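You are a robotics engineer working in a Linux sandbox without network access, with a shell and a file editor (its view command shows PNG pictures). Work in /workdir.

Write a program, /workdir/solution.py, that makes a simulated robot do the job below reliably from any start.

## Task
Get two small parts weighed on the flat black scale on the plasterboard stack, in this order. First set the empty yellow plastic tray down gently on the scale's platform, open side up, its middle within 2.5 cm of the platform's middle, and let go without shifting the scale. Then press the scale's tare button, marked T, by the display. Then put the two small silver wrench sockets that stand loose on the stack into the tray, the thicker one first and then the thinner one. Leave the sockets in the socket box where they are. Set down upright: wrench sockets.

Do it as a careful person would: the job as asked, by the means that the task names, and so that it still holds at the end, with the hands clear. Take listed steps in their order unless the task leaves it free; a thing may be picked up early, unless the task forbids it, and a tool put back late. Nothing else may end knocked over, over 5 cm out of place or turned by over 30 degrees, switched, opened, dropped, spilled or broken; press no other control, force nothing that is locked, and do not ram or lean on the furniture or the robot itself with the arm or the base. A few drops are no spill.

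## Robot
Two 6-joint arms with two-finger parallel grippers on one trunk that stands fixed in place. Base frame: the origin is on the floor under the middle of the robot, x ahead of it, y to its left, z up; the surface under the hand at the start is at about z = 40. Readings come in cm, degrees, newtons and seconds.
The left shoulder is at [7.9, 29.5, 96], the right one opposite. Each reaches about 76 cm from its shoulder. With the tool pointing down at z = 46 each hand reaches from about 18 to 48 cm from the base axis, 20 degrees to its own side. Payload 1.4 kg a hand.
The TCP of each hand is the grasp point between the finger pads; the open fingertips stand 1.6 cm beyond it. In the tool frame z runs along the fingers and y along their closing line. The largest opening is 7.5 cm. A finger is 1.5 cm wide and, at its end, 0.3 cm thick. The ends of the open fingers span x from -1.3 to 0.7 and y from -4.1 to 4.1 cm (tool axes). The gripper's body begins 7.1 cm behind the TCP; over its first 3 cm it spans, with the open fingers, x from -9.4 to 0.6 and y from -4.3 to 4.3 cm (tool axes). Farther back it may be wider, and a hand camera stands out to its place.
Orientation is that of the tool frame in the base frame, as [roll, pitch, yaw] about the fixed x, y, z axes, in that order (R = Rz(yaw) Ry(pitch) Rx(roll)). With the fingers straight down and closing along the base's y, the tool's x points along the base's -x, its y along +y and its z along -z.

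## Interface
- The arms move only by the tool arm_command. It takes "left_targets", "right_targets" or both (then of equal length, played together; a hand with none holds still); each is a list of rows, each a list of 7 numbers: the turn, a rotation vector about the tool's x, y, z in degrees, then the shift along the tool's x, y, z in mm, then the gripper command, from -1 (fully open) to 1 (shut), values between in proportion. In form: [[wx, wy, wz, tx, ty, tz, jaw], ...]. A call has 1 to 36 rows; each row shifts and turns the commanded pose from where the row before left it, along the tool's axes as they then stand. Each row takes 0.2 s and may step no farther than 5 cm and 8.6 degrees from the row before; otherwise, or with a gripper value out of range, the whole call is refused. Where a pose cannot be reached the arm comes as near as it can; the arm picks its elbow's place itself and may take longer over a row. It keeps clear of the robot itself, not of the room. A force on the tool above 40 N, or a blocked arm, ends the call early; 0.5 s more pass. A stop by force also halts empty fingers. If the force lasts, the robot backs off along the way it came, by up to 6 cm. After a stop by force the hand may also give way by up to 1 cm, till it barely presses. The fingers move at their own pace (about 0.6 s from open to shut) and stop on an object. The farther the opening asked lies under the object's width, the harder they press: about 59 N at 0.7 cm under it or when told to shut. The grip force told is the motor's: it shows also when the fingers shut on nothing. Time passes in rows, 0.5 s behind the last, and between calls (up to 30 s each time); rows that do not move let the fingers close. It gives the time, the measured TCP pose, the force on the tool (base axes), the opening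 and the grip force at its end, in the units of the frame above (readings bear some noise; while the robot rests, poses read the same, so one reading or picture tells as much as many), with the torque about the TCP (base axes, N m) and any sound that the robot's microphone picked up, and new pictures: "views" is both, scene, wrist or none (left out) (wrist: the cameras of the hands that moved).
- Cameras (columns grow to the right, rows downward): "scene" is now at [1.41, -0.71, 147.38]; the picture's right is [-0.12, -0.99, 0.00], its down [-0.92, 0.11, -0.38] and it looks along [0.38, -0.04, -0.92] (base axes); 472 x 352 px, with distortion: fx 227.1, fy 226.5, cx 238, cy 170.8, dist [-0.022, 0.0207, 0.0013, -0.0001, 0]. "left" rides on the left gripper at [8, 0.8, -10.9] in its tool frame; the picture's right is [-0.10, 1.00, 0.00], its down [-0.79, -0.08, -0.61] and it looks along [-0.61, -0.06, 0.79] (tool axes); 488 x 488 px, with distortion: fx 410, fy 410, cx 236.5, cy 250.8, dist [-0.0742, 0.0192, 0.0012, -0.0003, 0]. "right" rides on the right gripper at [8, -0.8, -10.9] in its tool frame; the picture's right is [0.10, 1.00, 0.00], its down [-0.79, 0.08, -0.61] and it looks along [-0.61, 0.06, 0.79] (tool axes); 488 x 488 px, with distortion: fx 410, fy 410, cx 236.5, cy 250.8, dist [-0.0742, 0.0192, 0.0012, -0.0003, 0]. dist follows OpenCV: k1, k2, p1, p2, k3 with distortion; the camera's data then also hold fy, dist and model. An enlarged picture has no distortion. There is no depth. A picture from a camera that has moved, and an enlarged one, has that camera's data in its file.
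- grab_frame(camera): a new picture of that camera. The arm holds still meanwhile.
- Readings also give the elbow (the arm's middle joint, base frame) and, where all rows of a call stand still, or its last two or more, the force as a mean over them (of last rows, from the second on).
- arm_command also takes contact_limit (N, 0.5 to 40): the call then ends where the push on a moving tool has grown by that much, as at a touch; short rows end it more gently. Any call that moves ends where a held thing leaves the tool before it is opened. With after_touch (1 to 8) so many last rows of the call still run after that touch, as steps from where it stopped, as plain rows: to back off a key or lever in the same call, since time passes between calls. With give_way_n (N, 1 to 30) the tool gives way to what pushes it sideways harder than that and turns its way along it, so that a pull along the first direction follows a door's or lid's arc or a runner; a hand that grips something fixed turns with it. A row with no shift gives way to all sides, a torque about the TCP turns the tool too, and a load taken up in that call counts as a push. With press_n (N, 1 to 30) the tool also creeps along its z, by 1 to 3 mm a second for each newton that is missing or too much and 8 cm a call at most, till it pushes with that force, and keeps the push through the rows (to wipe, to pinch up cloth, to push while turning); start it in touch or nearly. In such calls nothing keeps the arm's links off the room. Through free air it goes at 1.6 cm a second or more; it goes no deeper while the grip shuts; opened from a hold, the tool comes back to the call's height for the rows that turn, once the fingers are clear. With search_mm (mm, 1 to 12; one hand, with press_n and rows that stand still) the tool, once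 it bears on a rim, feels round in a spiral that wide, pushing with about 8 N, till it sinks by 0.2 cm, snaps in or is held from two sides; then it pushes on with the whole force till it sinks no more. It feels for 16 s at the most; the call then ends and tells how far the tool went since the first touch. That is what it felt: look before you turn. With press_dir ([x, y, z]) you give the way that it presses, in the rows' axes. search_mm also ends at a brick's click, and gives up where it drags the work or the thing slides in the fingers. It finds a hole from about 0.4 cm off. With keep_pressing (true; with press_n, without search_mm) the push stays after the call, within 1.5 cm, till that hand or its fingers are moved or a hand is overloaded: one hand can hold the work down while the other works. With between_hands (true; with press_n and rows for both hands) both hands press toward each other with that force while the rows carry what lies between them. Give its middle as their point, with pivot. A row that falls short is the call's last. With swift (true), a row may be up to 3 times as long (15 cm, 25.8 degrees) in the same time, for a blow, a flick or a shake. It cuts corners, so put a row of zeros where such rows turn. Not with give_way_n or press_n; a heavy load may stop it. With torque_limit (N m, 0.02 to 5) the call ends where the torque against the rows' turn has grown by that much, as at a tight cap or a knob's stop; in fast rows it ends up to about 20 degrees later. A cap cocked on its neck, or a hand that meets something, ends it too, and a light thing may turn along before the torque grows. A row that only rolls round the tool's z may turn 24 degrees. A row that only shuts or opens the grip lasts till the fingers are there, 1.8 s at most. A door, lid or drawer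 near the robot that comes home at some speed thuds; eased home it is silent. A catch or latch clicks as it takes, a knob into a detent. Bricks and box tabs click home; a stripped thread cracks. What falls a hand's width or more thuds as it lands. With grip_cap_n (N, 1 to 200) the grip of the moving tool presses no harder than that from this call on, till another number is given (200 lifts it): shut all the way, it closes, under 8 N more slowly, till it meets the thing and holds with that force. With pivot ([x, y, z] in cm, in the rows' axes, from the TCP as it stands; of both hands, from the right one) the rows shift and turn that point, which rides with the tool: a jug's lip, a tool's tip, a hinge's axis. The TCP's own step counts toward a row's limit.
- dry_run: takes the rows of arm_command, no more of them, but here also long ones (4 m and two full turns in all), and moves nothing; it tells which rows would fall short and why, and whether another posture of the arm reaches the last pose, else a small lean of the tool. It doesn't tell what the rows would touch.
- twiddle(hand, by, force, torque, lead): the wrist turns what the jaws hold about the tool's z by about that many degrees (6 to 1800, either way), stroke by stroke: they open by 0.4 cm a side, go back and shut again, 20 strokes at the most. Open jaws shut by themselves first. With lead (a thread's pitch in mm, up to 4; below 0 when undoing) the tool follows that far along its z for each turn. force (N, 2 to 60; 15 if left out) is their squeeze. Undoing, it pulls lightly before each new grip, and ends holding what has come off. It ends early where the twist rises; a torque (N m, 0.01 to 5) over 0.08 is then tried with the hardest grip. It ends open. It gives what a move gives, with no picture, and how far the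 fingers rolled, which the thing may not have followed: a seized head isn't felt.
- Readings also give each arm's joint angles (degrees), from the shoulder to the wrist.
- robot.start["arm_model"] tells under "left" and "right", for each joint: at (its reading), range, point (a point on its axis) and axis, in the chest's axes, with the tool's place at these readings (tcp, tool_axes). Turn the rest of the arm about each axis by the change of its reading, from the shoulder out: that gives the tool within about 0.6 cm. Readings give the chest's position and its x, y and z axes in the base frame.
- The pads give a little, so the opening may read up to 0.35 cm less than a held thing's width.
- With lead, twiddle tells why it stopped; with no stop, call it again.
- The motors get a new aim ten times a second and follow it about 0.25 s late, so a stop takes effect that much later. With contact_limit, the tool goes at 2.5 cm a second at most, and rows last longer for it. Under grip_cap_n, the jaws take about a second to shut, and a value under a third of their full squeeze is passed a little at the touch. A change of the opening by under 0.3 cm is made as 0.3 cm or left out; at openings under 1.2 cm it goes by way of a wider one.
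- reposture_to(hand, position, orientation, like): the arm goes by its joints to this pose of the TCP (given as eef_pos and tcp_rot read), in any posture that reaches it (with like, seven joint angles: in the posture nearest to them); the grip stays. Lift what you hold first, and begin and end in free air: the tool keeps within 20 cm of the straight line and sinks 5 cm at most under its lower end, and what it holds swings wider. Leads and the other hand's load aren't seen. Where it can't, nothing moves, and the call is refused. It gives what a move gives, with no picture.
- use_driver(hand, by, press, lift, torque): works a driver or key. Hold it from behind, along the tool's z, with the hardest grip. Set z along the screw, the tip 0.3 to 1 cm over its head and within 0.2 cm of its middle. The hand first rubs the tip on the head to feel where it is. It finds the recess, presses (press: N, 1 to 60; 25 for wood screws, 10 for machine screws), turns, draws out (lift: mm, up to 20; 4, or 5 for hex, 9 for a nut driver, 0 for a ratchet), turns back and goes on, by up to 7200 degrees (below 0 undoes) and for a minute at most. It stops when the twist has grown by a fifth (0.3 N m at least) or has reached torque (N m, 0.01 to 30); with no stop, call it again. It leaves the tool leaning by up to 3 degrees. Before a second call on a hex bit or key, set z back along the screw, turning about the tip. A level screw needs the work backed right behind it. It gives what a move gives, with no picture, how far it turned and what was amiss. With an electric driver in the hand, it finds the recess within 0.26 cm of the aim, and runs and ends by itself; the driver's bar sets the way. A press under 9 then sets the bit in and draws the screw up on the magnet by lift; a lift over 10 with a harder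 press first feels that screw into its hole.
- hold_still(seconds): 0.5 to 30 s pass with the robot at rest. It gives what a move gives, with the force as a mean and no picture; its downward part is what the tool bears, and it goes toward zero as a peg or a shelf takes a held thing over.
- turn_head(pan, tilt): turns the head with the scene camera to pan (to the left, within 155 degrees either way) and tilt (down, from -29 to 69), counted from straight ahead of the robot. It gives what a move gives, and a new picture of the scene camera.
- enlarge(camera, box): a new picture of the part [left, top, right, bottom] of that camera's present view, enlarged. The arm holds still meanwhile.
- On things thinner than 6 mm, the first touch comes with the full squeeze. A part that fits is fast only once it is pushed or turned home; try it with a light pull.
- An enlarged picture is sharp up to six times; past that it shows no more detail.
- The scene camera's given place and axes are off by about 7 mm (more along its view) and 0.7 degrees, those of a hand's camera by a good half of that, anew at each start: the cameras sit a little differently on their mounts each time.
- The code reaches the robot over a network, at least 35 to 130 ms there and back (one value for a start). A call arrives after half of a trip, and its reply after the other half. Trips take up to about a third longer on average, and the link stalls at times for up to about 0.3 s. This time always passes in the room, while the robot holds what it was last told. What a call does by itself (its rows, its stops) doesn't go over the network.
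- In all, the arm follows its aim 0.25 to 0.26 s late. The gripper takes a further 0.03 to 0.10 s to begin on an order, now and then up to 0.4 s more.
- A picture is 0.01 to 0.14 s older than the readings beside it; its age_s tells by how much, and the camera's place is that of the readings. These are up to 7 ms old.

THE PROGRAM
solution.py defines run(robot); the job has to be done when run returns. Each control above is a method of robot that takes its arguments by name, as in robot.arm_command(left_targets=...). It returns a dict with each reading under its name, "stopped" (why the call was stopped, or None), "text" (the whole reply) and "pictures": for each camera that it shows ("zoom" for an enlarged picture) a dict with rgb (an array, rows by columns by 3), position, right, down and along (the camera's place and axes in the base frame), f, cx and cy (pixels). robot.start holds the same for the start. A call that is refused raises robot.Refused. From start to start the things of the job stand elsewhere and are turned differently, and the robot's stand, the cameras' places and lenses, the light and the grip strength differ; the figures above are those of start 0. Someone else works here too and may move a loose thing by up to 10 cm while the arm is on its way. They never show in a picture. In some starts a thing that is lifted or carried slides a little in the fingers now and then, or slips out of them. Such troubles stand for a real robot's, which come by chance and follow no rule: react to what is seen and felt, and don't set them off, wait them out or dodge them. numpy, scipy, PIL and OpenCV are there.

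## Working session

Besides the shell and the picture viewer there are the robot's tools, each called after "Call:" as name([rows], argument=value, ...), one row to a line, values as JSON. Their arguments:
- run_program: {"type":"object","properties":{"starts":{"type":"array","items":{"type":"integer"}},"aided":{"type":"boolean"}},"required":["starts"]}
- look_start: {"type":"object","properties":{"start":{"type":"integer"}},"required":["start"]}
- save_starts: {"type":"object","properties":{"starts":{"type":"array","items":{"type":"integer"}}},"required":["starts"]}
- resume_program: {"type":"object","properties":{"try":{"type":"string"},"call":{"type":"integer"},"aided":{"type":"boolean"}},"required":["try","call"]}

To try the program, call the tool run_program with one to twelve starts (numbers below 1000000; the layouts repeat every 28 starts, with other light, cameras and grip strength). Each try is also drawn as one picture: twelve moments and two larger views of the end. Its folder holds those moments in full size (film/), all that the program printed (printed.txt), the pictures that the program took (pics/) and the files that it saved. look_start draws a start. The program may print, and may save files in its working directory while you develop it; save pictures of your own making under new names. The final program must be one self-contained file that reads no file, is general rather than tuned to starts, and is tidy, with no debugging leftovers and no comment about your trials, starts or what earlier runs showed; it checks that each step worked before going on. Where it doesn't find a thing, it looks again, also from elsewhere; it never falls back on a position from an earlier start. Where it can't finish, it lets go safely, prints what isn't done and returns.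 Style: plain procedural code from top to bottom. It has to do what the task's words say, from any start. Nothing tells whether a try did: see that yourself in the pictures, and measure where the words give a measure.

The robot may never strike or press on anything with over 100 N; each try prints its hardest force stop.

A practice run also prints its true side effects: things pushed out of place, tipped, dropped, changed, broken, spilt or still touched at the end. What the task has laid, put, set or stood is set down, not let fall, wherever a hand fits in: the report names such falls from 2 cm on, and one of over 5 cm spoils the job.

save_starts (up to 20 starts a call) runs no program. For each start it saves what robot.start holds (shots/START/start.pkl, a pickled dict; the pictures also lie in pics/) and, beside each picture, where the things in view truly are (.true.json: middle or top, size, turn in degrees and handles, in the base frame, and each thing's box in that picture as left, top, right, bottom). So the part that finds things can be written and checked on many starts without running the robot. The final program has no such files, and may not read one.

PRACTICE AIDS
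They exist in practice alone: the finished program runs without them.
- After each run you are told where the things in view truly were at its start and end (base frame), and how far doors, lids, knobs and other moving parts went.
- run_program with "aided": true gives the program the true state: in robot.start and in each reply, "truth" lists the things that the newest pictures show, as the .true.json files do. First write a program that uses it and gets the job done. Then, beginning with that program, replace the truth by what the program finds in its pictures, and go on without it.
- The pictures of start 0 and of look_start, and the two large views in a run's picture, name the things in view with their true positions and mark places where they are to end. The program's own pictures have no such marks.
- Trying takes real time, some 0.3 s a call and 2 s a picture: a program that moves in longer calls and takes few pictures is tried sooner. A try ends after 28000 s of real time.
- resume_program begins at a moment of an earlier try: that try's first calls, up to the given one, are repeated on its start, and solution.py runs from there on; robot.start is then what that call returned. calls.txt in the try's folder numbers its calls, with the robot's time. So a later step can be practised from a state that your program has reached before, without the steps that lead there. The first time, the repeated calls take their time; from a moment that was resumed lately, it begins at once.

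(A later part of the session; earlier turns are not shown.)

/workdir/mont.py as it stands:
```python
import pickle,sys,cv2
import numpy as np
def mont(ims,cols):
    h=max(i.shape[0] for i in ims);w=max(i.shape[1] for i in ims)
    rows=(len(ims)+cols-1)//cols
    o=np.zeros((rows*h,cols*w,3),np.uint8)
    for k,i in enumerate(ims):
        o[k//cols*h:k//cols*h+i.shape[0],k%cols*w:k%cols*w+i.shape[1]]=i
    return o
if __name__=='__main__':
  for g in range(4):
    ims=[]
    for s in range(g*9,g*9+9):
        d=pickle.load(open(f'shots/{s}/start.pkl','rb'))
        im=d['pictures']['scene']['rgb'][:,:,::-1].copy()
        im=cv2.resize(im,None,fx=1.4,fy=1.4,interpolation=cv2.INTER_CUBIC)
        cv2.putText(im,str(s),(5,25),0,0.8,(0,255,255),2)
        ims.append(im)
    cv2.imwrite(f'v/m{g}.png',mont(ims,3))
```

View /workdir/v/m0.png

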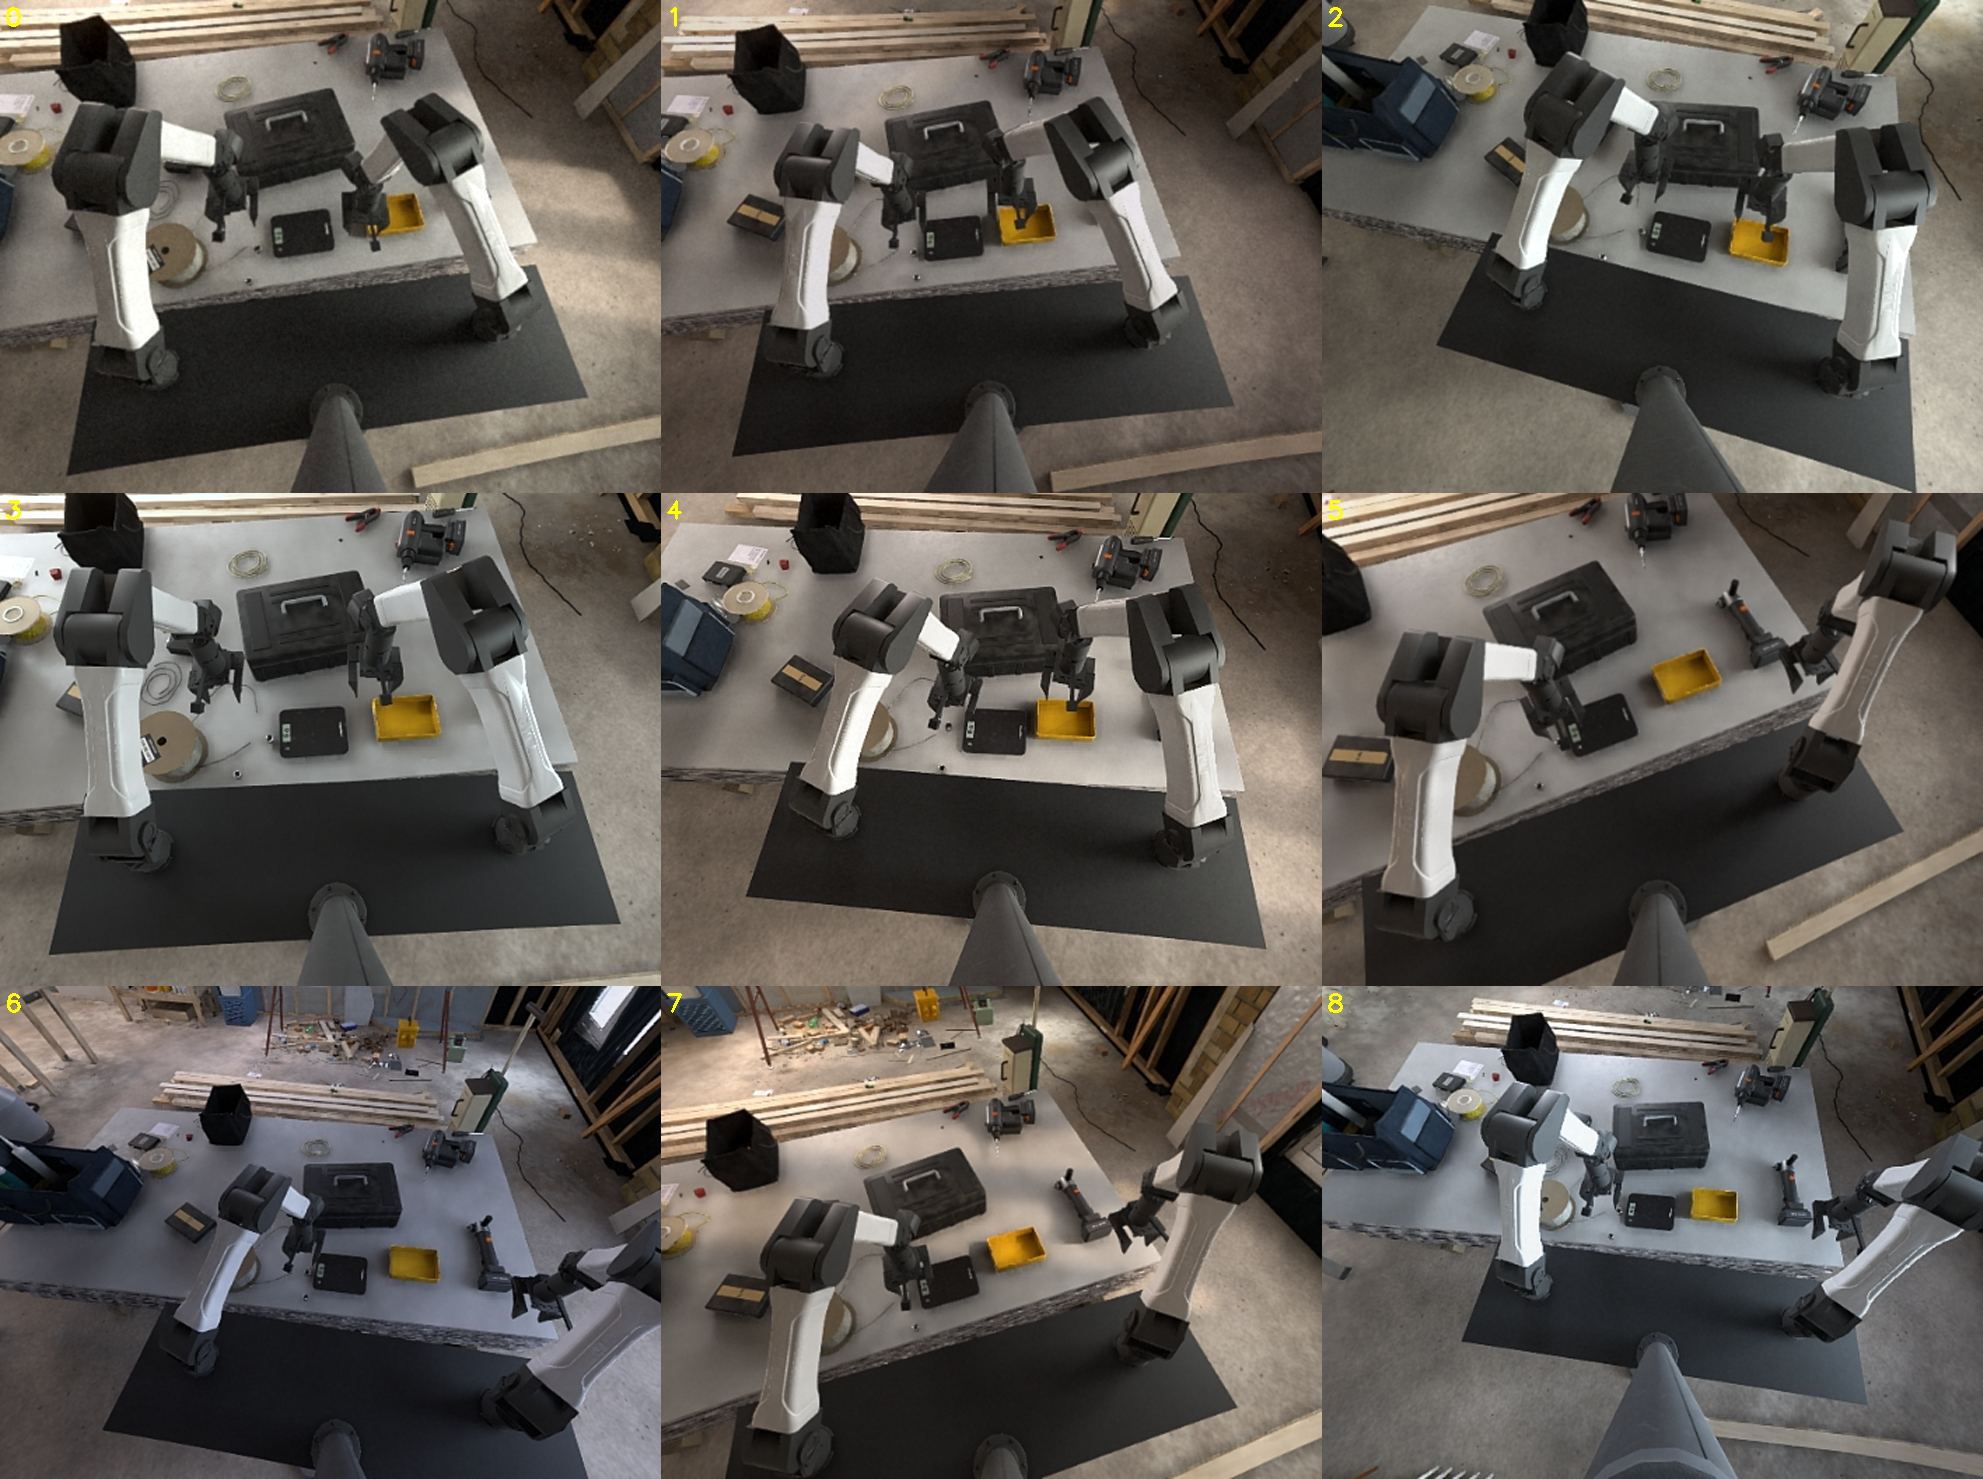

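```bash
cd /workdir; cat > tab.py <<'E'
import pickle,json,sys
import numpy as np
def truth(s):
    o={}
    for c in ('scene','left','right'):
        for x in json.load(open(f'shots/{s}/pics/000_{c}.true.json'))['things']:
            n=x['name']
            if n=='tees tray' and 'top' in x: continue
            if n=='wrench socket': n+=str(x['size'][0])
            o.setdefault(n,x)
    return o
if __name__=='__main__':
  for s in range(40):
    d=pickle.load(open(f'shots/{s}/start.pkl','rb'))
    o=truth(s)
    f=lambda n:(o[n]['centre'][:2] if n in o else None)
    print(s,'tray',f('tees tray'),o['tees tray']['yaw'],'scale',f('mixing scale'),o['mixing scale']['yaw'],'big',f('wrench socket2.6'),'sm',f('wrench socket2.3'),'z',o['mixing scale']['foot_top_z'][0],'L',np.round(d['left_eef_pos']),'R',np.round(d['right_eef_pos']),[n for n in o if not any(k in n for k in ('tray','scale','wrench socket2.','drum','offcut','grinder','battery'))])
E
python3 tab.py
```

```text
0 tray [51.5, -28.3] -178.0 scale [49.0, 5.0] -178.0 big [44.6, 21.2] sm [33.1, 24.5] z 40.0 L [40. 19. 72.] R [ 37. -14.  64.] []
1 tray [51.7, -17.8] -178.0 scale [49.0, 10.0] -178.0 big [43.8, 24.4] sm [34.3, 23.5] z 40.0 L [43. 21. 63.] R [39. -8. 73.] []
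2 tray [48.7, -23.5] -178.0 scale [44.0, 5.0] -178.0 big [42.0, 19.0] sm None z 40.0 L [40. 16. 73.] R [ 41. -14.  71.] []
3 tray [46.9, -25.3] -178.0 scale [44.0, 5.0] -178.0 big [42.0, 19.0] sm [30.5, 28.7] z 40.0 L [43. 26. 68.] R [ 42. -11.  71.] []
4 tray [49.9, -19.2] -178.0 scale [44.0, 5.0] -178.0 big [44.2, 21.4] sm [28.9, 21.5] z 40.0 L [37. 15. 66.] R [ 42. -13.  73.] []
5 tray [55.3, -32.9] -178.0 scale [49.0, 0.0] -178.0 big [47.0, 14.0] sm [35.5, 23.3] z 40.0 L [39.  8. 67.] R [ 30. -56.  64.] []
6 tray [57.3, -25.1] -178.0 scale [49.0, 5.0] -178.0 big [47.0, 19.0] sm [36.4, 17.5] z 40.0 L [42. 18. 64.] R [ 32. -53.  67.] []
7 tray [54.5, -23.9] -178.0 scale [49.0, 5.0] -178.0 big [47.3, 21.0] sm [34.9, 18.7] z 40.0 L [38. 12. 67.] R [ 32. -53.  70.] []
8 tray [55.4, -17.9] -178.0 scale [49.0, 10.0] -178.0 big [47.0, 24.0] sm [34.8, 25.4] z 40.0 L [36. 23. 71.] R [ 35. -50.  70.] []
9 tray [51.8, -27.3] -178.0 scale [49.0, 5.0] -178.0 big [45.9, 20.1] sm [38.2, 20.6] z 40.0 L [38. 11. 63.] R [ 32. -54.  66.] []
10 tray [58.7, -26.8] -178.0 scale [54.0, 5.0] -178.0 big [52.0, 19.0] sm [37.8, 20.0] z 40.0 L [36. 17. 63.] R [ 45. -23.  71.] []
11 tray [56.3, -20.9] -178.0 scale [49.0, 5.0] -178.0 big [47.0, 19.0] sm [36.1, 24.9] z 40.0 L [35. 18. 73.] R [ 33. -52.  71.] []
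12 tray [44.0, -18.8] -178.0 scale [44.0, 5.0] -178.0 big [37.6, 19.9] sm [29.4, 26.2] z 40.0 L [36. 18. 68.] R [ 38. -10.  69.] []
13 tray [53.2, -30.0] -178.0 scale [49.0, 5.0] -178.0 big [47.0, 19.0] sm [33.4, 31.2] z 40.0 L [40. 16. 70.] R [ 41. -16.  68.] []
14 tray [53.9, -30.3] -178.0 scale [49.0, 5.0] -178.0 big [47.0, 19.0] sm [32.2, 32.1] z 40.0 L [38. 11. 72.] R [ 43. -18.  67.] []
15 tray [55.7, -30.9] -178.0 scale [49.0, 0.0] -178.0 big [53.4, 14.2] sm [41.9, 16.6] z 40.0 L [42. 11. 71.] R [ 46. -25.  67.] []
16 tray [56.3, -18.1] -178.0 scale [49.0, 5.0] -178.0 big [35.9, 16.3] sm [33.7, 30.9] z 40.0 L [45. 18. 66.] R [ 34. -51.  65.] []
17 tray [47.8, -31.1] -178.0 scale [44.0, 5.0] -178.0 big [45.4, 20.4] sm [29.0, 25.5] z 40.0 L [42. 10. 71.] R [ 31. -55.  63.] []
18 tray [54.1, -19.8] -178.0 scale [54.0, 5.0] -178.0 big [47.8, 19.3] sm [39.4, 21.5] z 40.0 L [36. 16. 70.] R [ 33. -52.  62.] []
19 tray [51.0, -28.7] -178.0 scale [44.0, 5.0] -178.0 big [46.4, 19.2] sm [35.6, 21.1] z 40.0 L [37. 14. 67.] R [ 46. -29.  65.] []
20 tray [58.2, -19.2] -178.0 scale [49.0, 10.0] -178.0 big [47.0, 24.0] sm [37.0, 28.4] z 40.0 L [35. 18. 65.] R [ 35. -50.  71.] []
21 tray [52.4, -19.0] -178.0 scale [49.0, 10.0] -178.0 big [39.5, 25.3] sm [36.7, 37.1] z 40.0 L [40. 26. 70.] R [ 35. -49.  65.] []
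22 tray [48.7, -21.8] -178.0 scale [49.0, 5.0] -178.0 big [47.0, 19.0] sm [32.4, 30.7] z 40.0 L [42. 25. 73.] R [ 36. -17.  71.] []
23 tray [48.0, -30.9] -178.0 scale [44.0, 5.0] -178.0 big [42.0, 19.0] sm [27.8, 18.7] z 40.0 L [42. 13. 66.] R [ 42. -25.  65.] ['black tool case lid']
24 tray [48.7, -23.6] -178.0 scale [54.0, 5.0] -178.0 big [53.0, 21.5] sm [40.1, 28.7] z 40.0 L [36. 17. 62.] R [ 37. -12.  73.] []
25 tray [55.6, -28.2] -178.0 scale [49.0, 5.0] -178.0 big [52.4, 19.1] sm [41.3, 20.1] z 40.0 L [36. 16. 69.] R [ 33. -52.  73.] []
26 tray [47.3, -30.5] -178.0 scale [49.0, 5.0] -178.0 big [54.2, 21.4] sm [36.1, 27.0] z 40.0 L [41. 16. 69.] R [ 37. -14.  70.] []
27 tray [57.0, -23.6] -178.0 scale [49.0, 5.0] -178.0 big [45.4, 20.1] sm [35.8, 19.4] z 40.0 L [42. 15. 66.] R [ 33. -53.  70.] []
28 tray [51.5, -28.3] -178.0 scale [49.0, 5.0] -178.0 big [44.6, 21.2] sm [33.1, 24.5] z 40.0 L [37. 14. 70.] R [ 32. -54.  73.] []
29 tray [51.7, -17.8] -178.0 scale [49.0, 10.0] -178.0 big [43.8, 24.4] sm [34.3, 23.5] z 40.0 L [36. 18. 68.] R [ 34. -50.  67.] []
30 tray [48.7, -23.5] -178.0 scale [44.0, 5.0] -178.0 big [42.0, 19.0] sm [28.8, 29.6] z 40.0 L [37. 14. 63.] R [ 43. -18.  64.] []
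31 tray [46.9, -25.3] -178.0 scale [44.0, 5.0] -178.0 big [42.0, 19.0] sm [30.5, 28.7] z 40.0 L [42. 20. 65.] R [ 34. -50.  64.] []
32 tray [49.9, -19.2] -178.0 scale [44.0, 5.0] -178.0 big [44.2, 21.4] sm [28.9, 21.5] z 40.0 L [43. 17. 63.] R [ 41. -13.  70.] ['black tool case lid', 'black tool case handle']
33 tray [55.3, -32.9] -178.0 scale [49.0, 0.0] -178.0 big [47.0, 14.0] sm [35.5, 23.3] z 40.0 L [38. 12. 70.] R [ 30. -56.  63.] []
34 tray [57.3, -25.1] -178.0 scale [49.0, 5.0] -178.0 big [47.0, 19.0] sm [36.4, 17.5] z 40.0 L [37. 15. 70.] R [ 32. -54.  64.] []
35 tray [54.5, -23.9] -178.0 scale [49.0, 5.0] -178.0 big [47.3, 21.0] sm [34.9, 18.7] z 40.0 L [42. 22. 64.] R [ 44. -23.  68.] []
36 tray [55.4, -17.9] -178.0 scale [49.0, 10.0] -178.0 big [47.0, 24.0] sm [34.8, 25.4] z 40.0 L [37. 23. 71.] R [ 35. -50.  70.] []
37 tray [51.8, -27.3] -178.0 scale [49.0, 5.0] -178.0 big [45.9, 20.1] sm [38.2, 20.6] z 40.0 L [38. 11. 63.] R [ 44. -18.  66.] []
38 tray [58.7, -26.8] -178.0 scale [54.0, 5.0] -178.0 big [52.0, 19.0] sm [37.8, 20.0] z 40.0 L [37. 15. 69.] R [ 32. -54.  65.] []
39 tray [56.3, -20.9] -178.0 scale [49.0, 5.0] -178.0 big [47.0, 19.0] sm [36.1, 24.9] z 40.0 L [37. 16. 69.] R [ 33. -52.  73.] []
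```

```bash
cd /workdir; cat > solution.py <<'E'
import numpy as np, cv2, pickle
from scipy.spatial.transform import Rotation as Rot
def show(r,h):
    print(r['time'],r['stopped'],r[h+'_eef_pos'],r[h+'_tcp_rot'],r[h+'_force'],r[h+'_grip_width'],r[h+'_joint angles'])
def run(robot):
    print([a for a in dir(robot) if not a.startswith('_')])
    r=robot.start
    show(r,'left')
    for i in range(3):
        r=robot.arm_command(left_targets=[[0,0,0,0,0,0,-1]]*2); show(r,'left')
    print(r['text'])
    r=robot.arm_command(left_targets=[[0,0,0,0,40,-10,-1]]*5,right_targets=[[0,0,0,0,-40,-20,-1]]*5); show(r,'left'); show(r,'right')
    for i in range(3):
        r=robot.arm_command(left_targets=[[0,0,0,0,0,0,-1]]*2); show(r,'left')
    for i in range(6):
        r=robot.arm_command(left_targets=[[0,0,0,0,2,0,-1]]*1); show(r,'left')
    for i in range(6):
        r=robot.arm_command(left_targets=[[0,0,0,0,-2,0,-1]]*1); show(r,'left')
    r=robot.turn_head(pan=0,tilt=66)
    print(r['text'])
    r=robot.enlarge(camera='scene',box=[170,130,250,190]); print(r['text']); print({k:(v.shape if k=='rgb' else v) for k,v in r['pictures']['zoom'].items()})
    r=robot.enlarge(camera='scene',box=[250,130,330,190]); 
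    r=robot.enlarge(camera='scene',box=[140,150,220,210]); 
    r=robot.enlarge(camera='scene',box=[120,100,360,220]); print({k:(v.shape if k=='rgb' else v) for k,v in r['pictures']['zoom'].items()})
    r=robot.dry_run(left_targets=[[0,0,0,-100,-200,350,-1]]); print(r)
    r=robot.arm_command(left_targets=[[0,0,0,-10,-30,25,-1]]*10,right_targets=[[0,0,0,-10,10,20,-1]]*10,views='both'); show(r,'left'); show(r,'right')
    r=robot.enlarge(camera='left',box=[100,0,340,240]); print({k:(v.shape if k=='rgb' else v) for k,v in r['pictures']['zoom'].items()})
    r=robot.grab_frame(camera='left'); print(r['text'],r.keys())
E
```

```text
(no output)
```

Call:
run_program(starts=[0], aided=true)

```text
start 0: the program ran to its end; ended at 21 s after 28 calls; force stops 0; side effects: none; picture: runs/003_start0/film.png
truly, at the start (base frame, cm): tees tray middle [51.5, -28.3, 42.2], turned -178.0 degrees; mixing scale pan top [49.0, 3.2, 41.8], turned -178.0 degrees; mixing scale tare button middle [43.3, 13.4, 41.9], slid to -0.0 (shut 0.0, open 0.2); wrench socket middle [44.6, 21.2, 41.3], turned -104.0 degrees; tees tray top [51.5, -28.3, 40.3], turned -178.0 degrees; wrench socket middle [33.1, 24.5, 41.3], turned 109.0 degrees; mixing scale middle [49.0, 5.0, 40.9], turned -178.0 degrees; grey wire offcut middle [52.9, 37.7, 40.7]; twin and earth drum middle [44.2, 49.0, 45.5], turned -150.0 degrees
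truly, at the end (base frame, cm): tees tray middle [51.5, -28.3, 42.2], turned -178.0 degrees; mixing scale pan top [49.0, 3.2, 41.8], turned -178.0 degrees; mixing scale tare button middle [43.3, 13.4, 41.9], slid to -0.0 (shut 0.0, open 0.2); wrench socket middle [44.6, 21.2, 41.3], turned -104.0 degrees; tees tray top [51.5, -28.3, 40.3], turned -178.0 degrees; wrench socket middle [33.1, 24.5, 41.3], turned 109.0 degrees; mixing scale middle [49.0, 5.0, 40.9], turned -178.0 degrees; grey wire offcut middle [52.9, 37.7, 40.7]; twin and earth drum middle [44.2, 49.0, 45.5], turned -150.0 degrees; black tool case lid middle [87.9, 6.0, 52.6], turned to -0.0 degrees (shut 0.0, open 105.0); black tool case middle [87.4, 5.9, 44.5], turned 100.0 degrees; black tool case handle middle [90.8, 6.5, 54.4], turned to -0.0 degrees (shut 0.0, open 90.0)
truly, parts that move: mixing scale tare button slides from 0 (shut) to 2 (open) mm: -0 at the start, -0 to -0 on the way, -0 at the end; black tool case lid turns from 0 (shut) to 105 (open) degrees: -0 at the start, -0 to -0 on the way, -0 at the end; black tool case handle turns from 0 (shut) to 90 (open) degrees: -0 at the start, -0 to -0 on the way, -0 at the end; bare grinder spindle turns from 0 (shut) to 360 (open) degrees: -0 at the start, -0 to -0 on the way, -0 at the end
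 ]), 'down': array([-0.9139,  0.0023, -0.4059]), 'along': array([ 0.4059, -0.001 , -0.9139]), 'f': 443.7, 'cx': 231.9, 'cy': 196.9, 'age_s': 0.047, 'rgb': (351, 472, 3)}
{'stopped': None, 'text': 'left hand would fall short: row 1 (row 1: joint 2 at its end (1 is at the shoulder); short by 6.1 cm and 0.0 degrees; no clear posture reaches the last pose from here; it does with the tool turned by [0.0, -30.0, 0.0] degrees about the base axes)', 'left hand would fall short': 'row 1 (row 1: joint 2 at its end (1 is at the shoulder); short by 6.1 cm and 0.0 degrees; no clear posture reaches the last pose from here; it does with the tool turned by [0.0, -30.0, 0.0] degrees about the base axes)', 'truth': [{'name': 'tees tray', 'centre': [51.5, -28.3, 42.2], 'size': [14.0, 20.0, 4.5], 'yaw': -178.0, 'tilt': 0, 'foot_top_z': [40.0, 44.5]}, {'name': 'mixing scale pan', 'top': [49.0, 3.2, 41.8], 'size': [14.6, 14.0], 'yaw': -178.0}, {'name': 'mixing scale tare button', 'centre': [43.3, 13.4, 41.9], 'handles': [[43.3, 13.4, 42.1]], 'moves': 'slides', 'axis': [0.0, 0.0, -1.0], 'now': -0.0, 'shut_open': [0.0, 0.2]}, {'name': 'wrench socket', 'centre': [44.6, 21.2, 41.3], 'size': [2.6, 2.6, 2.6], 'yaw': -104.0, 'tilt': 0, 'foot_top_z': [40.0, 42.6]}, {'name': 'tees tray', 'top': [51.5, -28.3, 40.3], 'size': [12.8, 18.8], 'yaw': -178.0}, {'name': 'wrench socket', 'centre': [33.1, 24.5, 41.3], 'size': [2.3, 2.3, 2.6], 'yaw': 109.0, 'tilt': 0, 'foot_top_z': [40.0, 42.6]}, {'name': 'twin and earth drum', 'centre': [44.2, 49.0, 45.5], 'size': [20.0, 20.0, 11.0], 'yaw': -150.0, 'tilt': 0, 'foot_top_z': [40.0, 51.0]}, {'name': 'grey wire offcut', 'centre': [52.9, 37.7, 40.7], 'corners': [[64.9, 25.1, 40.3], [69.0, 35.0, 40.3], [42.1, 51.0, 40.5], [39.7, 37.2, 41.4]], 'top_z': 41.4}, {'name':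 'battery pack', 'centre': [53.4, -57.9, 43.8], 'size': [7.6, 11.6, 5.7], 'yaw': -176.0, 'tilt': 89, 'foot_top_z': [40.0, 47.7]}], 'pictures': {}}
20.7 None [49.89, 11.68, 55.06] [-179.2, 1.9, 179.7] [-3.7, 2.2, 4.1] 7.5 [20.8, 106.4, 0.0, 19.0, 52.5, 90.0, 20.5]
20.7 None [47.27, -23.81, 54.01] [179.7, 0.2, -179.9] [-9.0, -2.5, 6.3] 7.5 [7.6, 89.7, 0.0, 59.8, 30.2, 89.8, 7.5]
{'position': array([41.43, 12.72, 65.78]), 'right': array([ 0.1029,  0.9947, -0.0088]), 'down': array([ 0.7681, -0.0738,  0.6361]), 'along': array([ 0.6321, -0.0721, -0.7716]), 'f': 802.6, 'cx': 277.5, 'cy': 509.1, 'age_s': 0.026, 'rgb': (488, 488, 3)}
taken dict_keys(['stopped', 'text', 'taken', 'truth', 'pictures'])
```

```bash
cd /workdir; ls runs/003_start0 runs/003_start0/*/; cut -c1-420 runs/003_start0/printed.txt; cat runs/003_start0/calls.txt | cut -c1-200 | head -8
```

```text
runs/003_start0:
calls.txt
film
film.png
pics
printed.txt
solution.py

runs/003_start0/film/:
00_0s.png
01_5s.png
02_5s.png
03_10s.png
04_10s.png
05_16s.png
06_16s.png
07_18s.png
08_18s.png
09_21s.png
10_21s.png
11_21s.png

runs/003_start0/pics/:
000_left.json
000_left.png
000_right.json
000_right.png
000_scene.json
000_scene.png
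023_scene.json
023_scene.png
024_zoom.json
024_zoom.png
025_zoom.json
025_zoom.png
026_zoom.json
026_zoom.png
027_zoom.json
027_zoom.png
029_left.json
029_left.png
029_right.json
029_right.png
029_scene.json
029_scene.png
030_zoom.json
030_zoom.png
031_left.json
031_left.png
['Refused', 'start']
0.0 None [39.89, 19.28, 71.88] [179.8, 0.6, -180.0] [-0.2, 1.1, 0.6] 7.5 [15.8, 47.9, 0.0, 100.5, 31.0, 90.4, 15.8]
1.0 None [39.9, 19.31, 71.88] [179.8, 0.6, -180.0] [0.5, 0.5, -0.6] 7.5 [15.8, 47.9, 0.0, 100.5, 31.0, 90.4, 15.8]
1.9 None [39.9, 19.31, 71.88] [179.8, 0.6, -180.0] [-0.2, 0.1, 0.1] 7.5 [15.8, 47.9, 0.0, 100.5, 31.0, 90.4, 15.8]
2.9 None [39.9, 19.31, 71.88] [179.8, 0.6, -180.0] [0.4, 0.3, -0.2] 7.5 [15.8, 47.9, 0.0, 100.5, 31.0, 90.4, 15.8]
time: 2.9
left_eef_pos: [39.9, 19.31, 71.88]
left_tcp_rot: [179.8, 0.6, -180.0]
left_force: [0.4, 0.3, -0.2]
left_mean force: [0.21, 0.1, -0.08]
left_moment: [0.01, -0.02, 0.0]
left_grip_width: 7.5
left_gripper_force: 0.0
left_joint angles: [15.8, 47.9, 0.0, 100.5, 31.0, 90.4, 15.8]
left_elbow: [26.8, 24.1, 113.69]
right_eef_pos: [36.94, -13.7, 63.69]
right_tcp_rot: [179.7, -0.4, 180.0]
right_force: [0.0, -0.2, 0.0]
right_mean force: [0.1, 0.01, -0.16]
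right_moment: [0.03, 0.01, 0.01]
right_grip_width: 7.5
right_gripper_force: 0.0
right_joint angles: [24.6, 61.2, 0.0, 99.2, 19.9, 89.6, 24.6]
right_elbow: [28.89, -19.49, 108.69]
left joints allow a turn about the tool's z of: [140.0, -100.0]
chest position: [-0.02, -0.0, 96.01]
chest axes: [[1.0, 0.0, 0.0], [0.0, 1.0, 0.0], [0.0, 0.0, 1.0]]
head pan, tilt: [-6.7, 67.6]
4.5 None [39.44, 39.29, 76.45] [179.5, -0.4, -179.8] [3.4, 0.1, -2.7] 7.5 [-13.6, 40.7, 0.0, 101.1, 38.4, 90.5, -13.4]
4.5 None [36.53, -33.6, 73.12] [179.8, -1.1, 179.9] [0.8, 1.4, -3.4] 7.5 [-6.0, 40.3, 0.0, 112.5, 28.3, 89.9, -5.8]
5.4 None [39.46, 39.36, 76.48] [179.5, -0.3, -179.7] [0.5, 0.0, -2.4] 7.5 [-13.7, 40.7, 0.0, 101.1, 38.4, 90.6, -13.4]
6.4 None [39.46, 39.36, 76.49] [179.5, -0.3, -179.7] [1.4, -0.3, -2.4] 7.5 [-13.7, 40.7, 0.0, 101.1, 38.4, 90.6, -13.4]
7.4 None [39.47, 39.36, 76.49] [179.5, -0.3, -179.7] [1.7, 0.2, -2.0] 7.5 [-13.7, 40.7, 0.0, 101.1, 38.4, 90.6, -13.4]
8.1 None [39.5, 39.44, 76.5] [179.5, -0.3, -179.8] [-0.8, -1.4, -2.5] 7.5 [-13.8, 40.7, 0.0, 101.1, 38.4, 90.6, -13.6]
8.9 None [39.5, 39.58, 76.55] [179.5, -0.2, -179.8] [-1.5, -1.1, -1.8] 7.5 [-14.0, 40.7, 0.0, 100.9, 38.5, 90.6, -13.8]
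9.7 None [39.48, 39.76, 76.55] [179.5, -0.2, -179.9] [-0.1, -0.8, -1.3] 7.5 [-14.2, 40.7, 0.0, 100.9, 38.5, 90.6, -14.1]
10.4 None [39.48, 39.99, 76.59] [179.5, -0.2, -179.9] [-3.7, -1.2, -0.4] 7.5 [-14.6, 40.7, 0.0, 100.7, 38.6, 90.6, -14.5]
11.2 None [39.53, 40.19, 76.65] [179.4, 0.0, -179.9] [-1.1, -0.9, -0.3] 7.5 [-14.8, 40.7, 0.0, 100.5, 38.7, 90.6, -14.7]
12.0 None [39.62, 40.38, 76.68] [179.4, 0.1, -179.9] [-1.9, -1.1, 0.2] 7.5 [-15.0, 40.7, 0.0, 100.3, 38.7, 90.6, -14.9]
12.8 None [39.64, 40.31, 76.71] [179.4, 0.2, -180.0] [-0.4, 0.1, -1.5] 7.5 [-14.9, 40.7, 0.0, 100.3, 38.7, 90.6, -14.9]
13.5 None [39.67, 40.25, 76.68] [179.4, 0.2, -180.0] [0.9, 0.4, -1.3] 7.5 [-14.8, 40.7, 0.0, 100.3, 38.7, 90.5, -14.9]
14.3 None [39.69, 40.16, 76.73] [179.4, 0.2, 179.9] [1.5, 1.9, -2.0] 7.5 [-14.7, 40.7, 0.0, 100.4, 38.6, 90.5, -14.8]
15.1 None [39.77, 39.94, 76.73] [179.4, 0.2, 179.8] [3.3, 1.4, -0.4] 7.5 [-14.3, 40.7, 0.0, 100.4, 38.6, 90.5, -14.5]
15.8 None [39.75, 39.75, 76.7] [179.4, 0.2, 179.8] [3.0, 2.5, -1.0] 7.5 [-14.1, 40.6, 0.0, 100.5, 38.6, 90.5, -14.3]
16.6 None [39.78, 39.55, 76.69] [179.4, 0.1, 179.8] [3.0, 1.7, -0.7] 7.5 [-13.8, 40.6, 0.0, 100.5, 38.6, 90.5, -14.0]
time: 17.7
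left_eef_pos: [39.73, 39.54, 76.67]
left_tcp_rot: [179.5, 0.1, 179.8]
left_force: [4.0, 1.3, -1.5]
left_moment: [0.1, 0.03, -0.03]
left_grip_width: 7.5
left_gripper_force: 0.1
left_joint angles: [-13.8, 40.6, 0.0, 100.6, 38.6, 90.5, -14.0]
left_elbow: [24.59, 34.58, 116.0]
right_eef_pos: [36.62, -33.64, 73.16]
right_tcp_rot: [179.8, -1.0, 179.8]
right_force: [0.9, -0.1, -1.2]
right_moment: [-0.05, -0.02, -0.04]
right_grip_width: 7.5
right_gripper_force: 0.2
right_joint angles: [-6.0, 40.3, 0.0, 112.4, 28.3, 89.9, -5.8]
right_elbow: [25.01, -32.01, 116.09]
chest position: [-0.02, -0.0, 96.01]
chest axes: [[1.0, 0.0, 0.0], [0.0, 1.0, 0.0], [0.0, 0.0, 1.0]]
head pan, tilt: [-0.1, 66.1]
5.81 times; it has an f, cx and cy of its own
{'position': array([ 1.6700e+00, -1.0000e-02,  1.4754e+02]), 'right': array([-0.0025, -1.    ,  0.    ]), 'down': array([-0.9139,  0.0023, -0.4059]), 'along': array([ 0.4059, -0.001 , -0.9139]), 'f': 1320.5, 'cx': 399.2, 'cy': 238.6, 'age_s': 0.018, 'rgb': (351, 472, 3)}
{'position': array([ 1.6700e+00, -1.0000e-02,  1.4754e+02]), 'right': array([-0.0025, -1.    ,  0.    ]), 'down': array([-0.9139,  0.0023, -0.4059]), 'along': array([ 0.4059, -0.001 , -0.9139]), 'f': 443.7, 'cx': 231.9, 'cy': 196.9, 'age_s': 0.047, 'rgb': (351, 472, 3)}
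{'stopped': None, 'text': 'left hand would fall short: row 1 (row 1: joint 2 at its end (1 is at the shoulder); short by 6.1 cm and 0.0 degrees; no clear posture reaches the last pose from here; it does with the tool turned by [0.0, -30.0, 0.0] degrees about the base axes)', 'left hand would fall short': 'row 1 (row 1: joint 2 at its end (1 is at the shoulder); short by 6.1 cm and 0.0 degrees; no clear posture reache
20.7 None [49.89, 11.68, 55.06] [-179.2, 1.9, 179.7] [-3.7, 2.2, 4.1] 7.5 [20.8, 106.4, 0.0, 19.0, 52.5, 90.0, 20.5]
20.7 None [47.27, -23.81, 54.01] [179.7, 0.2, -179.9] [-9.0, -2.5, 6.3] 7.5 [7.6, 89.7, 0.0, 59.8, 30.2, 89.8, 7.5]
{'position': array([41.43, 12.72, 65.78]), 'right': array([ 0.1029,  0.9947, -0.0088]), 'down': array([ 0.7681, -0.0738,  0.6361]), 'along': array([ 0.6321, -0.0721, -0.7716]), 'f': 802.6, 'cx': 277.5, 'cy': 509.1, 'age_s': 0.026, 'rgb': (488, 488, 3)}
taken dict_keys(['stopped', 'text', 'taken', 'truth', 'pictures'])
1 1.0 s arm_command
2 1.9 s arm_command
3 2.9 s arm_command
4 4.5 s arm_command
5 5.4 s arm_command
6 6.4 s arm_command
7 7.4 s arm_command
8 8.1 s arm_command
```

```bash
cd /workdir; cat > mm.py <<'E'
import sys,cv2
from mont import mont
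out=sys.argv[1]; cols=int(sys.argv[2]); sc=float(sys.argv[3])
ims=[]
for f in sys.argv[4:]:
    im=cv2.imread(f); im=cv2.resize(im,None,fx=sc,fy=sc,interpolation=cv2.INTER_CUBIC if sc>1 else cv2.INTER_AREA)
    cv2.putText(im,f.split('/')[-1][:-4],(3,14),0,0.45,(0,255,255),1); ims.append(im)
cv2.imwrite(out,mont(ims,cols))
E
P=runs/003_start0/pics; python3 mm.py v/a.png 3 1.2 $P/024_zoom.png $P/025_zoom.png $P/027_zoom.png $P/029_left.png $P/029_right.png $P/030_zoom.png
```

```text
(no output)
```

View /workdir/v/a.png

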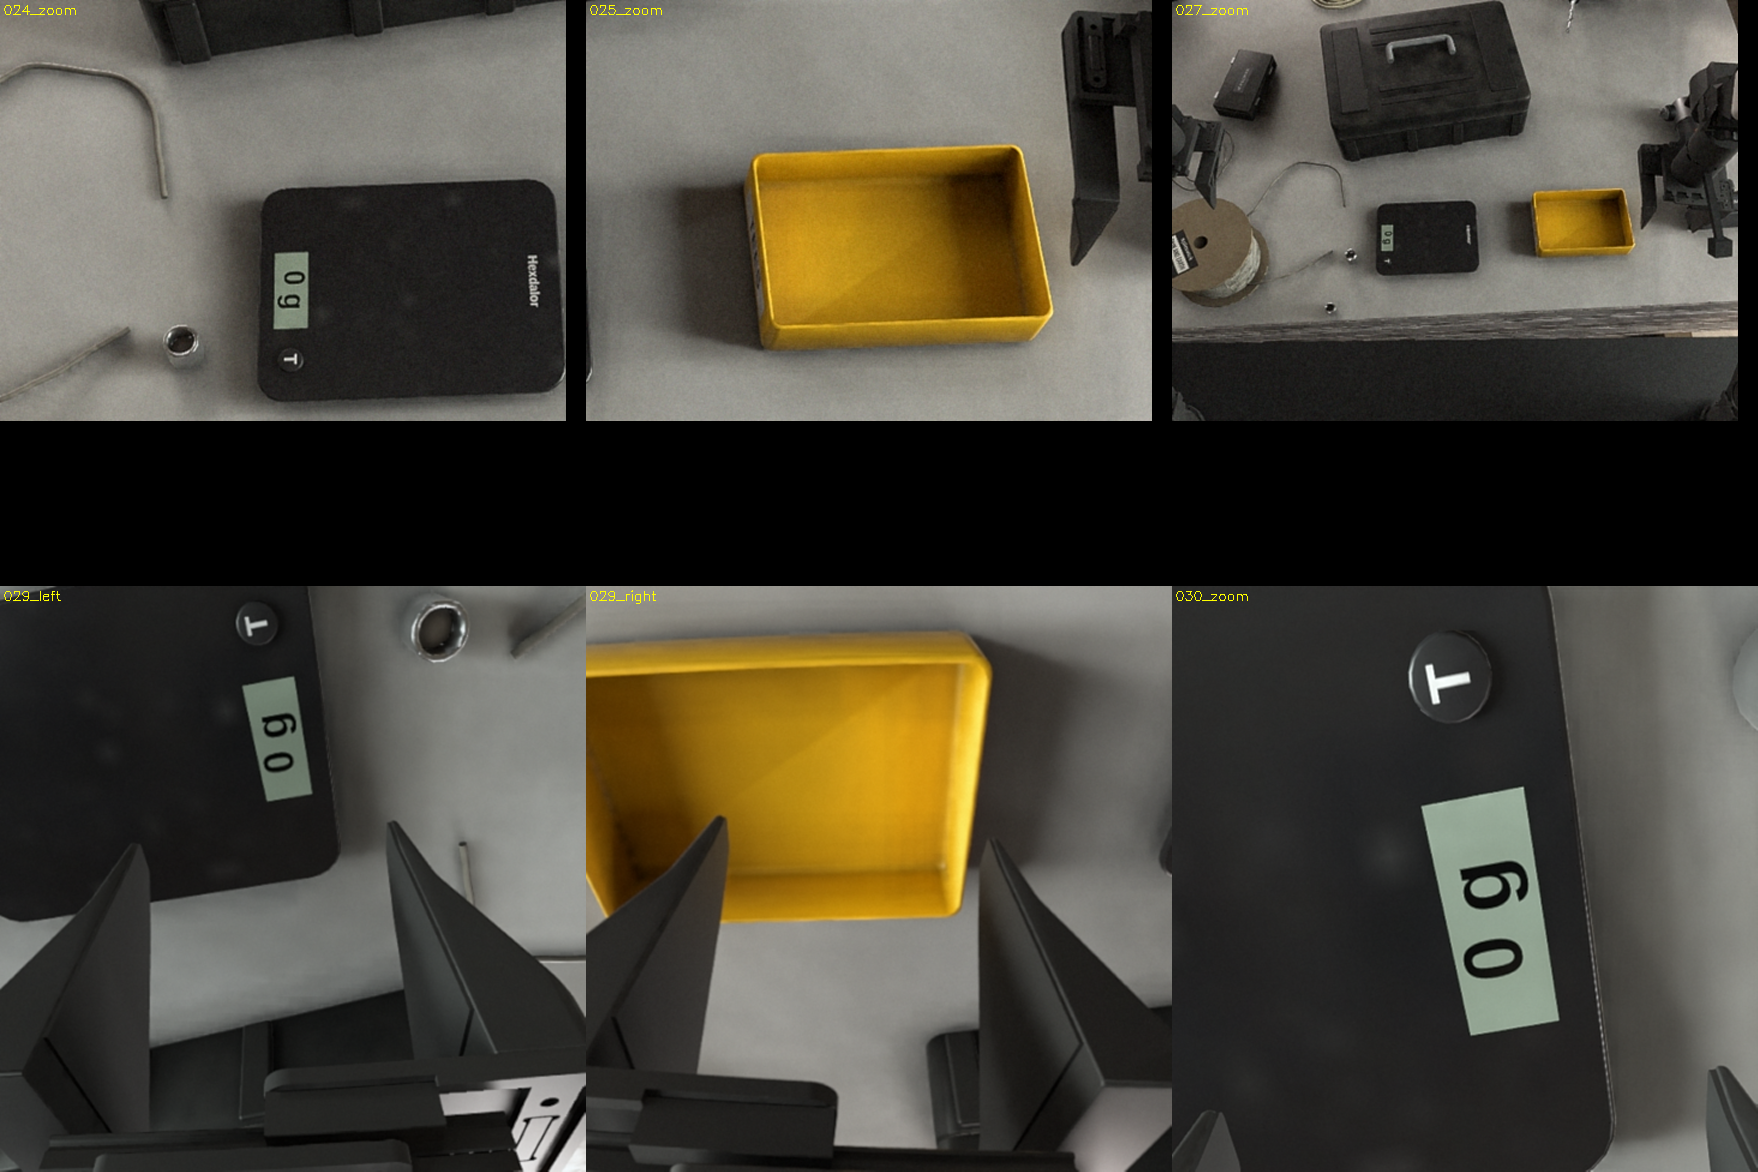

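```bash
cd /workdir; cat > kin.py <<'E'
import numpy as np, pickle
from scipy.spatial.transform import Rotation as Rot
def rot(axis,deg):
    a=np.asarray(axis,float); n=np.linalg.norm(a)
    return Rot.from_rotvec(a/n*np.radians(deg)).as_matrix()
def fk(m,q,chest=np.array([0,0,96.])):
    R=np.eye(3); t=np.zeros(3); ax=[];pt=[]
    for i in (0,1,3,4,5,6):
        a=np.array(m['axis'][i]); p=np.array(m['point'][i])
        ax.append(R@a); pt.append(R@p+t+chest)
        Ri=rot(a,q[i]-m['at'][i])
        t=t+R@(p-Ri@p); R=R@Ri
    return R@np.array(m['tcp'])+t+chest, R@np.array(m['tool_axes']).T, np.array(ax),np.array(pt)
J=[0,1,3,4,5,6]
def ik(m,p,R,q0,margin=0):
    q=np.array(q0,float); lo=np.array(m['range'])[:,0]+margin; hi=np.array(m['range'])[:,1]-margin
    for it in range(60):
        pp,RR,ax,pt=fk(m,q)
        e=np.r_[p-pp,15*Rot.from_matrix(R@RR.T).as_rotvec()]
        if np.linalg.norm(e)<0.01: break
        Jm=np.r_[np.cross(ax,pp-pt).T,15*ax.T]
        d=np.degrees(Jm.T@np.linalg.solve(Jm@Jm.T+0.3*np.eye(6),e))
        d*=min(1,15/np.abs(d).max())
        q[J]=np.clip(q[J]+d,lo[J],hi[J])
    return q,np.linalg.norm(e)
def tool(az,lean,roll=0):
    # fingers lean outward along azimuth az
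    return rot([0,0,1],az)@rot([0,1,0],-lean)@np.diag([-1.,1,-1])@rot([0,0,1],roll)
if __name__=='__main__':
    d=pickle.load(open('shots/0/start.pkl','rb')); m=d['arm_model']['left']
    p,R,_,_=fk(m,[20.8, 106.4, 0.0, 19.0, 52.5, 90.0, 20.5]); print(p,Rot.from_matrix(R).as_euler('xyz',degrees=True))
    p,R,_,_=fk(m,[-13.6, 40.7, 0.0, 101.1, 38.4, 90.5, -13.4]); print(p,Rot.from_matrix(R).as_euler('xyz',degrees=True))
    for z in (41.5,42.5,44,46,48,52,56):
        out=[]
        for lean in (-10,0,5,10,15,20,25,30,35,40,45,50):
            ok=[]
            for r in np.arange(10,62,0.5):
                q,e=ik(m,np.array([6+r,30,z]),tool(0,lean),[0,100,0,60,10,90,0])
                if e<0.05: ok.append(r)
            out.append(f'{lean}:{ok[0]}-{ok[-1]}' if ok else f'{lean}:-')
        print(z,' '.join(out))
E
time python3 kin.py
```

```text
[49.88083097 11.6796279  55.07289704] [-179.26737896    1.96363295  179.71221322]
[39.46784093 39.29297126 76.46285806] [ 179.55855369   -0.31345387 -179.80006103]
41.5 -10:10.0-33.0 0:10.0-38.5 5:10.0-40.5 10:10.0-43.0 15:10.0-45.0 20:12.0-47.0 25:14.5-48.5 30:17.0-50.0 35:20.0-51.0 40:23.5-51.5 45:27.0-51.5 50:31.5-50.5
42.5 -10:10.0-34.0 0:10.0-39.0 5:10.0-41.5 10:10.0-44.0 15:10.0-46.0 20:11.0-48.0 25:13.5-49.5 30:16.0-51.0 35:20.0-52.0 40:24.0-52.5 45:27.5-53.0 50:31.0-52.5
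44 -10:10.0-35.5 0:10.0-40.5 5:10.0-43.0 10:10.0-45.0 15:10.0-47.0 20:10.0-49.0 25:13.0-51.0 30:17.0-52.5 35:21.0-53.5 40:24.5-54.5 45:28.0-55.0 50:32.0-55.0
46 -10:10.0-37.0 0:10.0-42.0 5:10.0-44.0 10:10.0-46.5 15:10.0-48.5 20:10.0-50.5 25:14.0-52.0 30:17.5-54.0 35:21.5-55.0 40:25.5-56.5 45:29.0-57.0 50:32.5-57.5
48 -10:10.0-38.5 0:10.0-43.0 5:10.0-45.5 10:10.0-47.5 15:10.0-49.5 20:10.5-51.5 25:14.5-53.5 30:18.5-55.0 35:22.0-56.5 40:26.0-58.0 45:29.5-59.0 50:33.0-59.5
52 -10:10.0-40.5 0:10.0-45.0 5:10.0-47.5 10:10.0-49.5 15:10.0-51.5 20:11.5-53.5 25:15.5-55.5 30:19.0-57.0 35:22.5-59.0 40:26.5-60.0 45:30.0-61.5 50:33.5-61.5
56 -10:10.0-42.0 0:10.0-46.5 5:10.0-48.5 10:10.0-51.0 15:10.0-53.0 20:12.0-55.0 25:15.5-57.0 30:19.0-59.0 35:23.0-60.5 40:26.5-61.5 45:30.0-61.5 50:34.0-61.5
real	0m42.902s
user	0m42.985s
sys	0m0.048s
```

```bash
cd /workdir; cat > lib0.py <<'E'
import numpy as np, cv2, pickle
from scipy.spatial.transform import Rotation as Rot
def rot(axis,deg):
    a=np.asarray(axis,float)
    return cv2.Rodrigues(a/np.linalg.norm(a)*np.radians(deg))[0]
def tool(az,lean,side=0):
    return rot([0,0,1],az)@rot([0,1,0],-lean)@rot([1,0,0],side)@np.diag([-1.,1,-1])
S={}
LOG=[]
def pose(h):
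    r=S['r']; return np.array(r[h+'_eef_pos']),Rot.from_euler('xyz',r[h+'_tcp_rot'],degrees=True).as_matrix()
def rows_for(h,p,R,jaw,step=3.0,turn=6.0):
    p0,R0=pose(h)
    rv=Rot.from_matrix(R0.T@R).as_rotvec()
    n=int(max(1,np.ceil(np.linalg.norm(p-p0)/step),np.ceil(np.degrees(np.linalg.norm(rv))/turn)))
    out=[];Rk=R0
    for k in range(n):
        out.append([*np.degrees(rv/n),*(Rk.T@(p-p0)/n*10),jaw]); Rk=Rk@Rot.from_rotvec(rv/n).as_matrix()
    return [[float(x) for x in r] for r in out]
def show(h,tag=''):
    r=S['r']; print(tag,r['time'],r['stopped'],r[h+'_eef_pos'],r[h+'_tcp_rot'],'F',r[h+'_force'],'w',r[h+'_grip_width'],r[h+'_gripper_force'],r[h+'_joint angles'])
def go(robot,h,p,R,jaw=-1,n=2,**k):
    p=np.array(p,float)
    for i in range(n):
        rows=rows_for(h,p,R,jaw,**k)
        S['r']=robot.arm_command(**{h+'_targets':rows})
        show(h,'go')
def snap(robot,cam,tag,box=None):
    r=robot.grab_frame(camera=cam) if box is None else robot.enlarge(camera=cam,box=box)
    pic=list(r['pictures'].values())[0]
    LOG.append(dict(tag=tag,cam=cam,pic=pic,read={k:v for k,v in S['r'].items() if k not in('pictures',)},truth=r.get('truth')))
    return pic
def thing(name,key='centre',size=None):
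    for t in S['truth']:
        if t['name']==name and key in t and (size is None or t['size'][0]==size): return np.array(t[key])
E
cat lib0.py > solution.py; cat >> solution.py <<'E'
def run(robot):
    S['r']=robot.start; S['truth']=robot.start['truth']
    sc=thing('mixing scale')
    go(robot,'right',[36,-38,72],tool(0,0),n=1)
    go(robot,'left',[36,38,72],tool(0,0),n=1)
    S['r']=robot.turn_head(pan=0,tilt=66)
    snap(robot,'scene','full')
    snap(robot,'scene','z',[170,130,250,190])
    for h,sg in (('left',1),('right',-1)):
        for (dx,dy,z,az,lean) in [(4,2,62,0,0),(-2,2,58,0,15),(-6,4,56,-25,20),(-8,4,54,-25,30),(-8,0,52,0,30),(-6,6,48,-25,30),(-10,8,54,-50,25),(-3,2,62,-25,10)]:
            p=sc+[dx,dy*sg,0]; p[2]=z
            go(robot,h,p,tool(az*sg,lean))
            snap(robot,h,h)
        go(robot,h,[36,38*sg,72],tool(0,0),n=1)
    pickle.dump(LOG,open('log.pkl','wb'))
E
```

```text
(no output)
```

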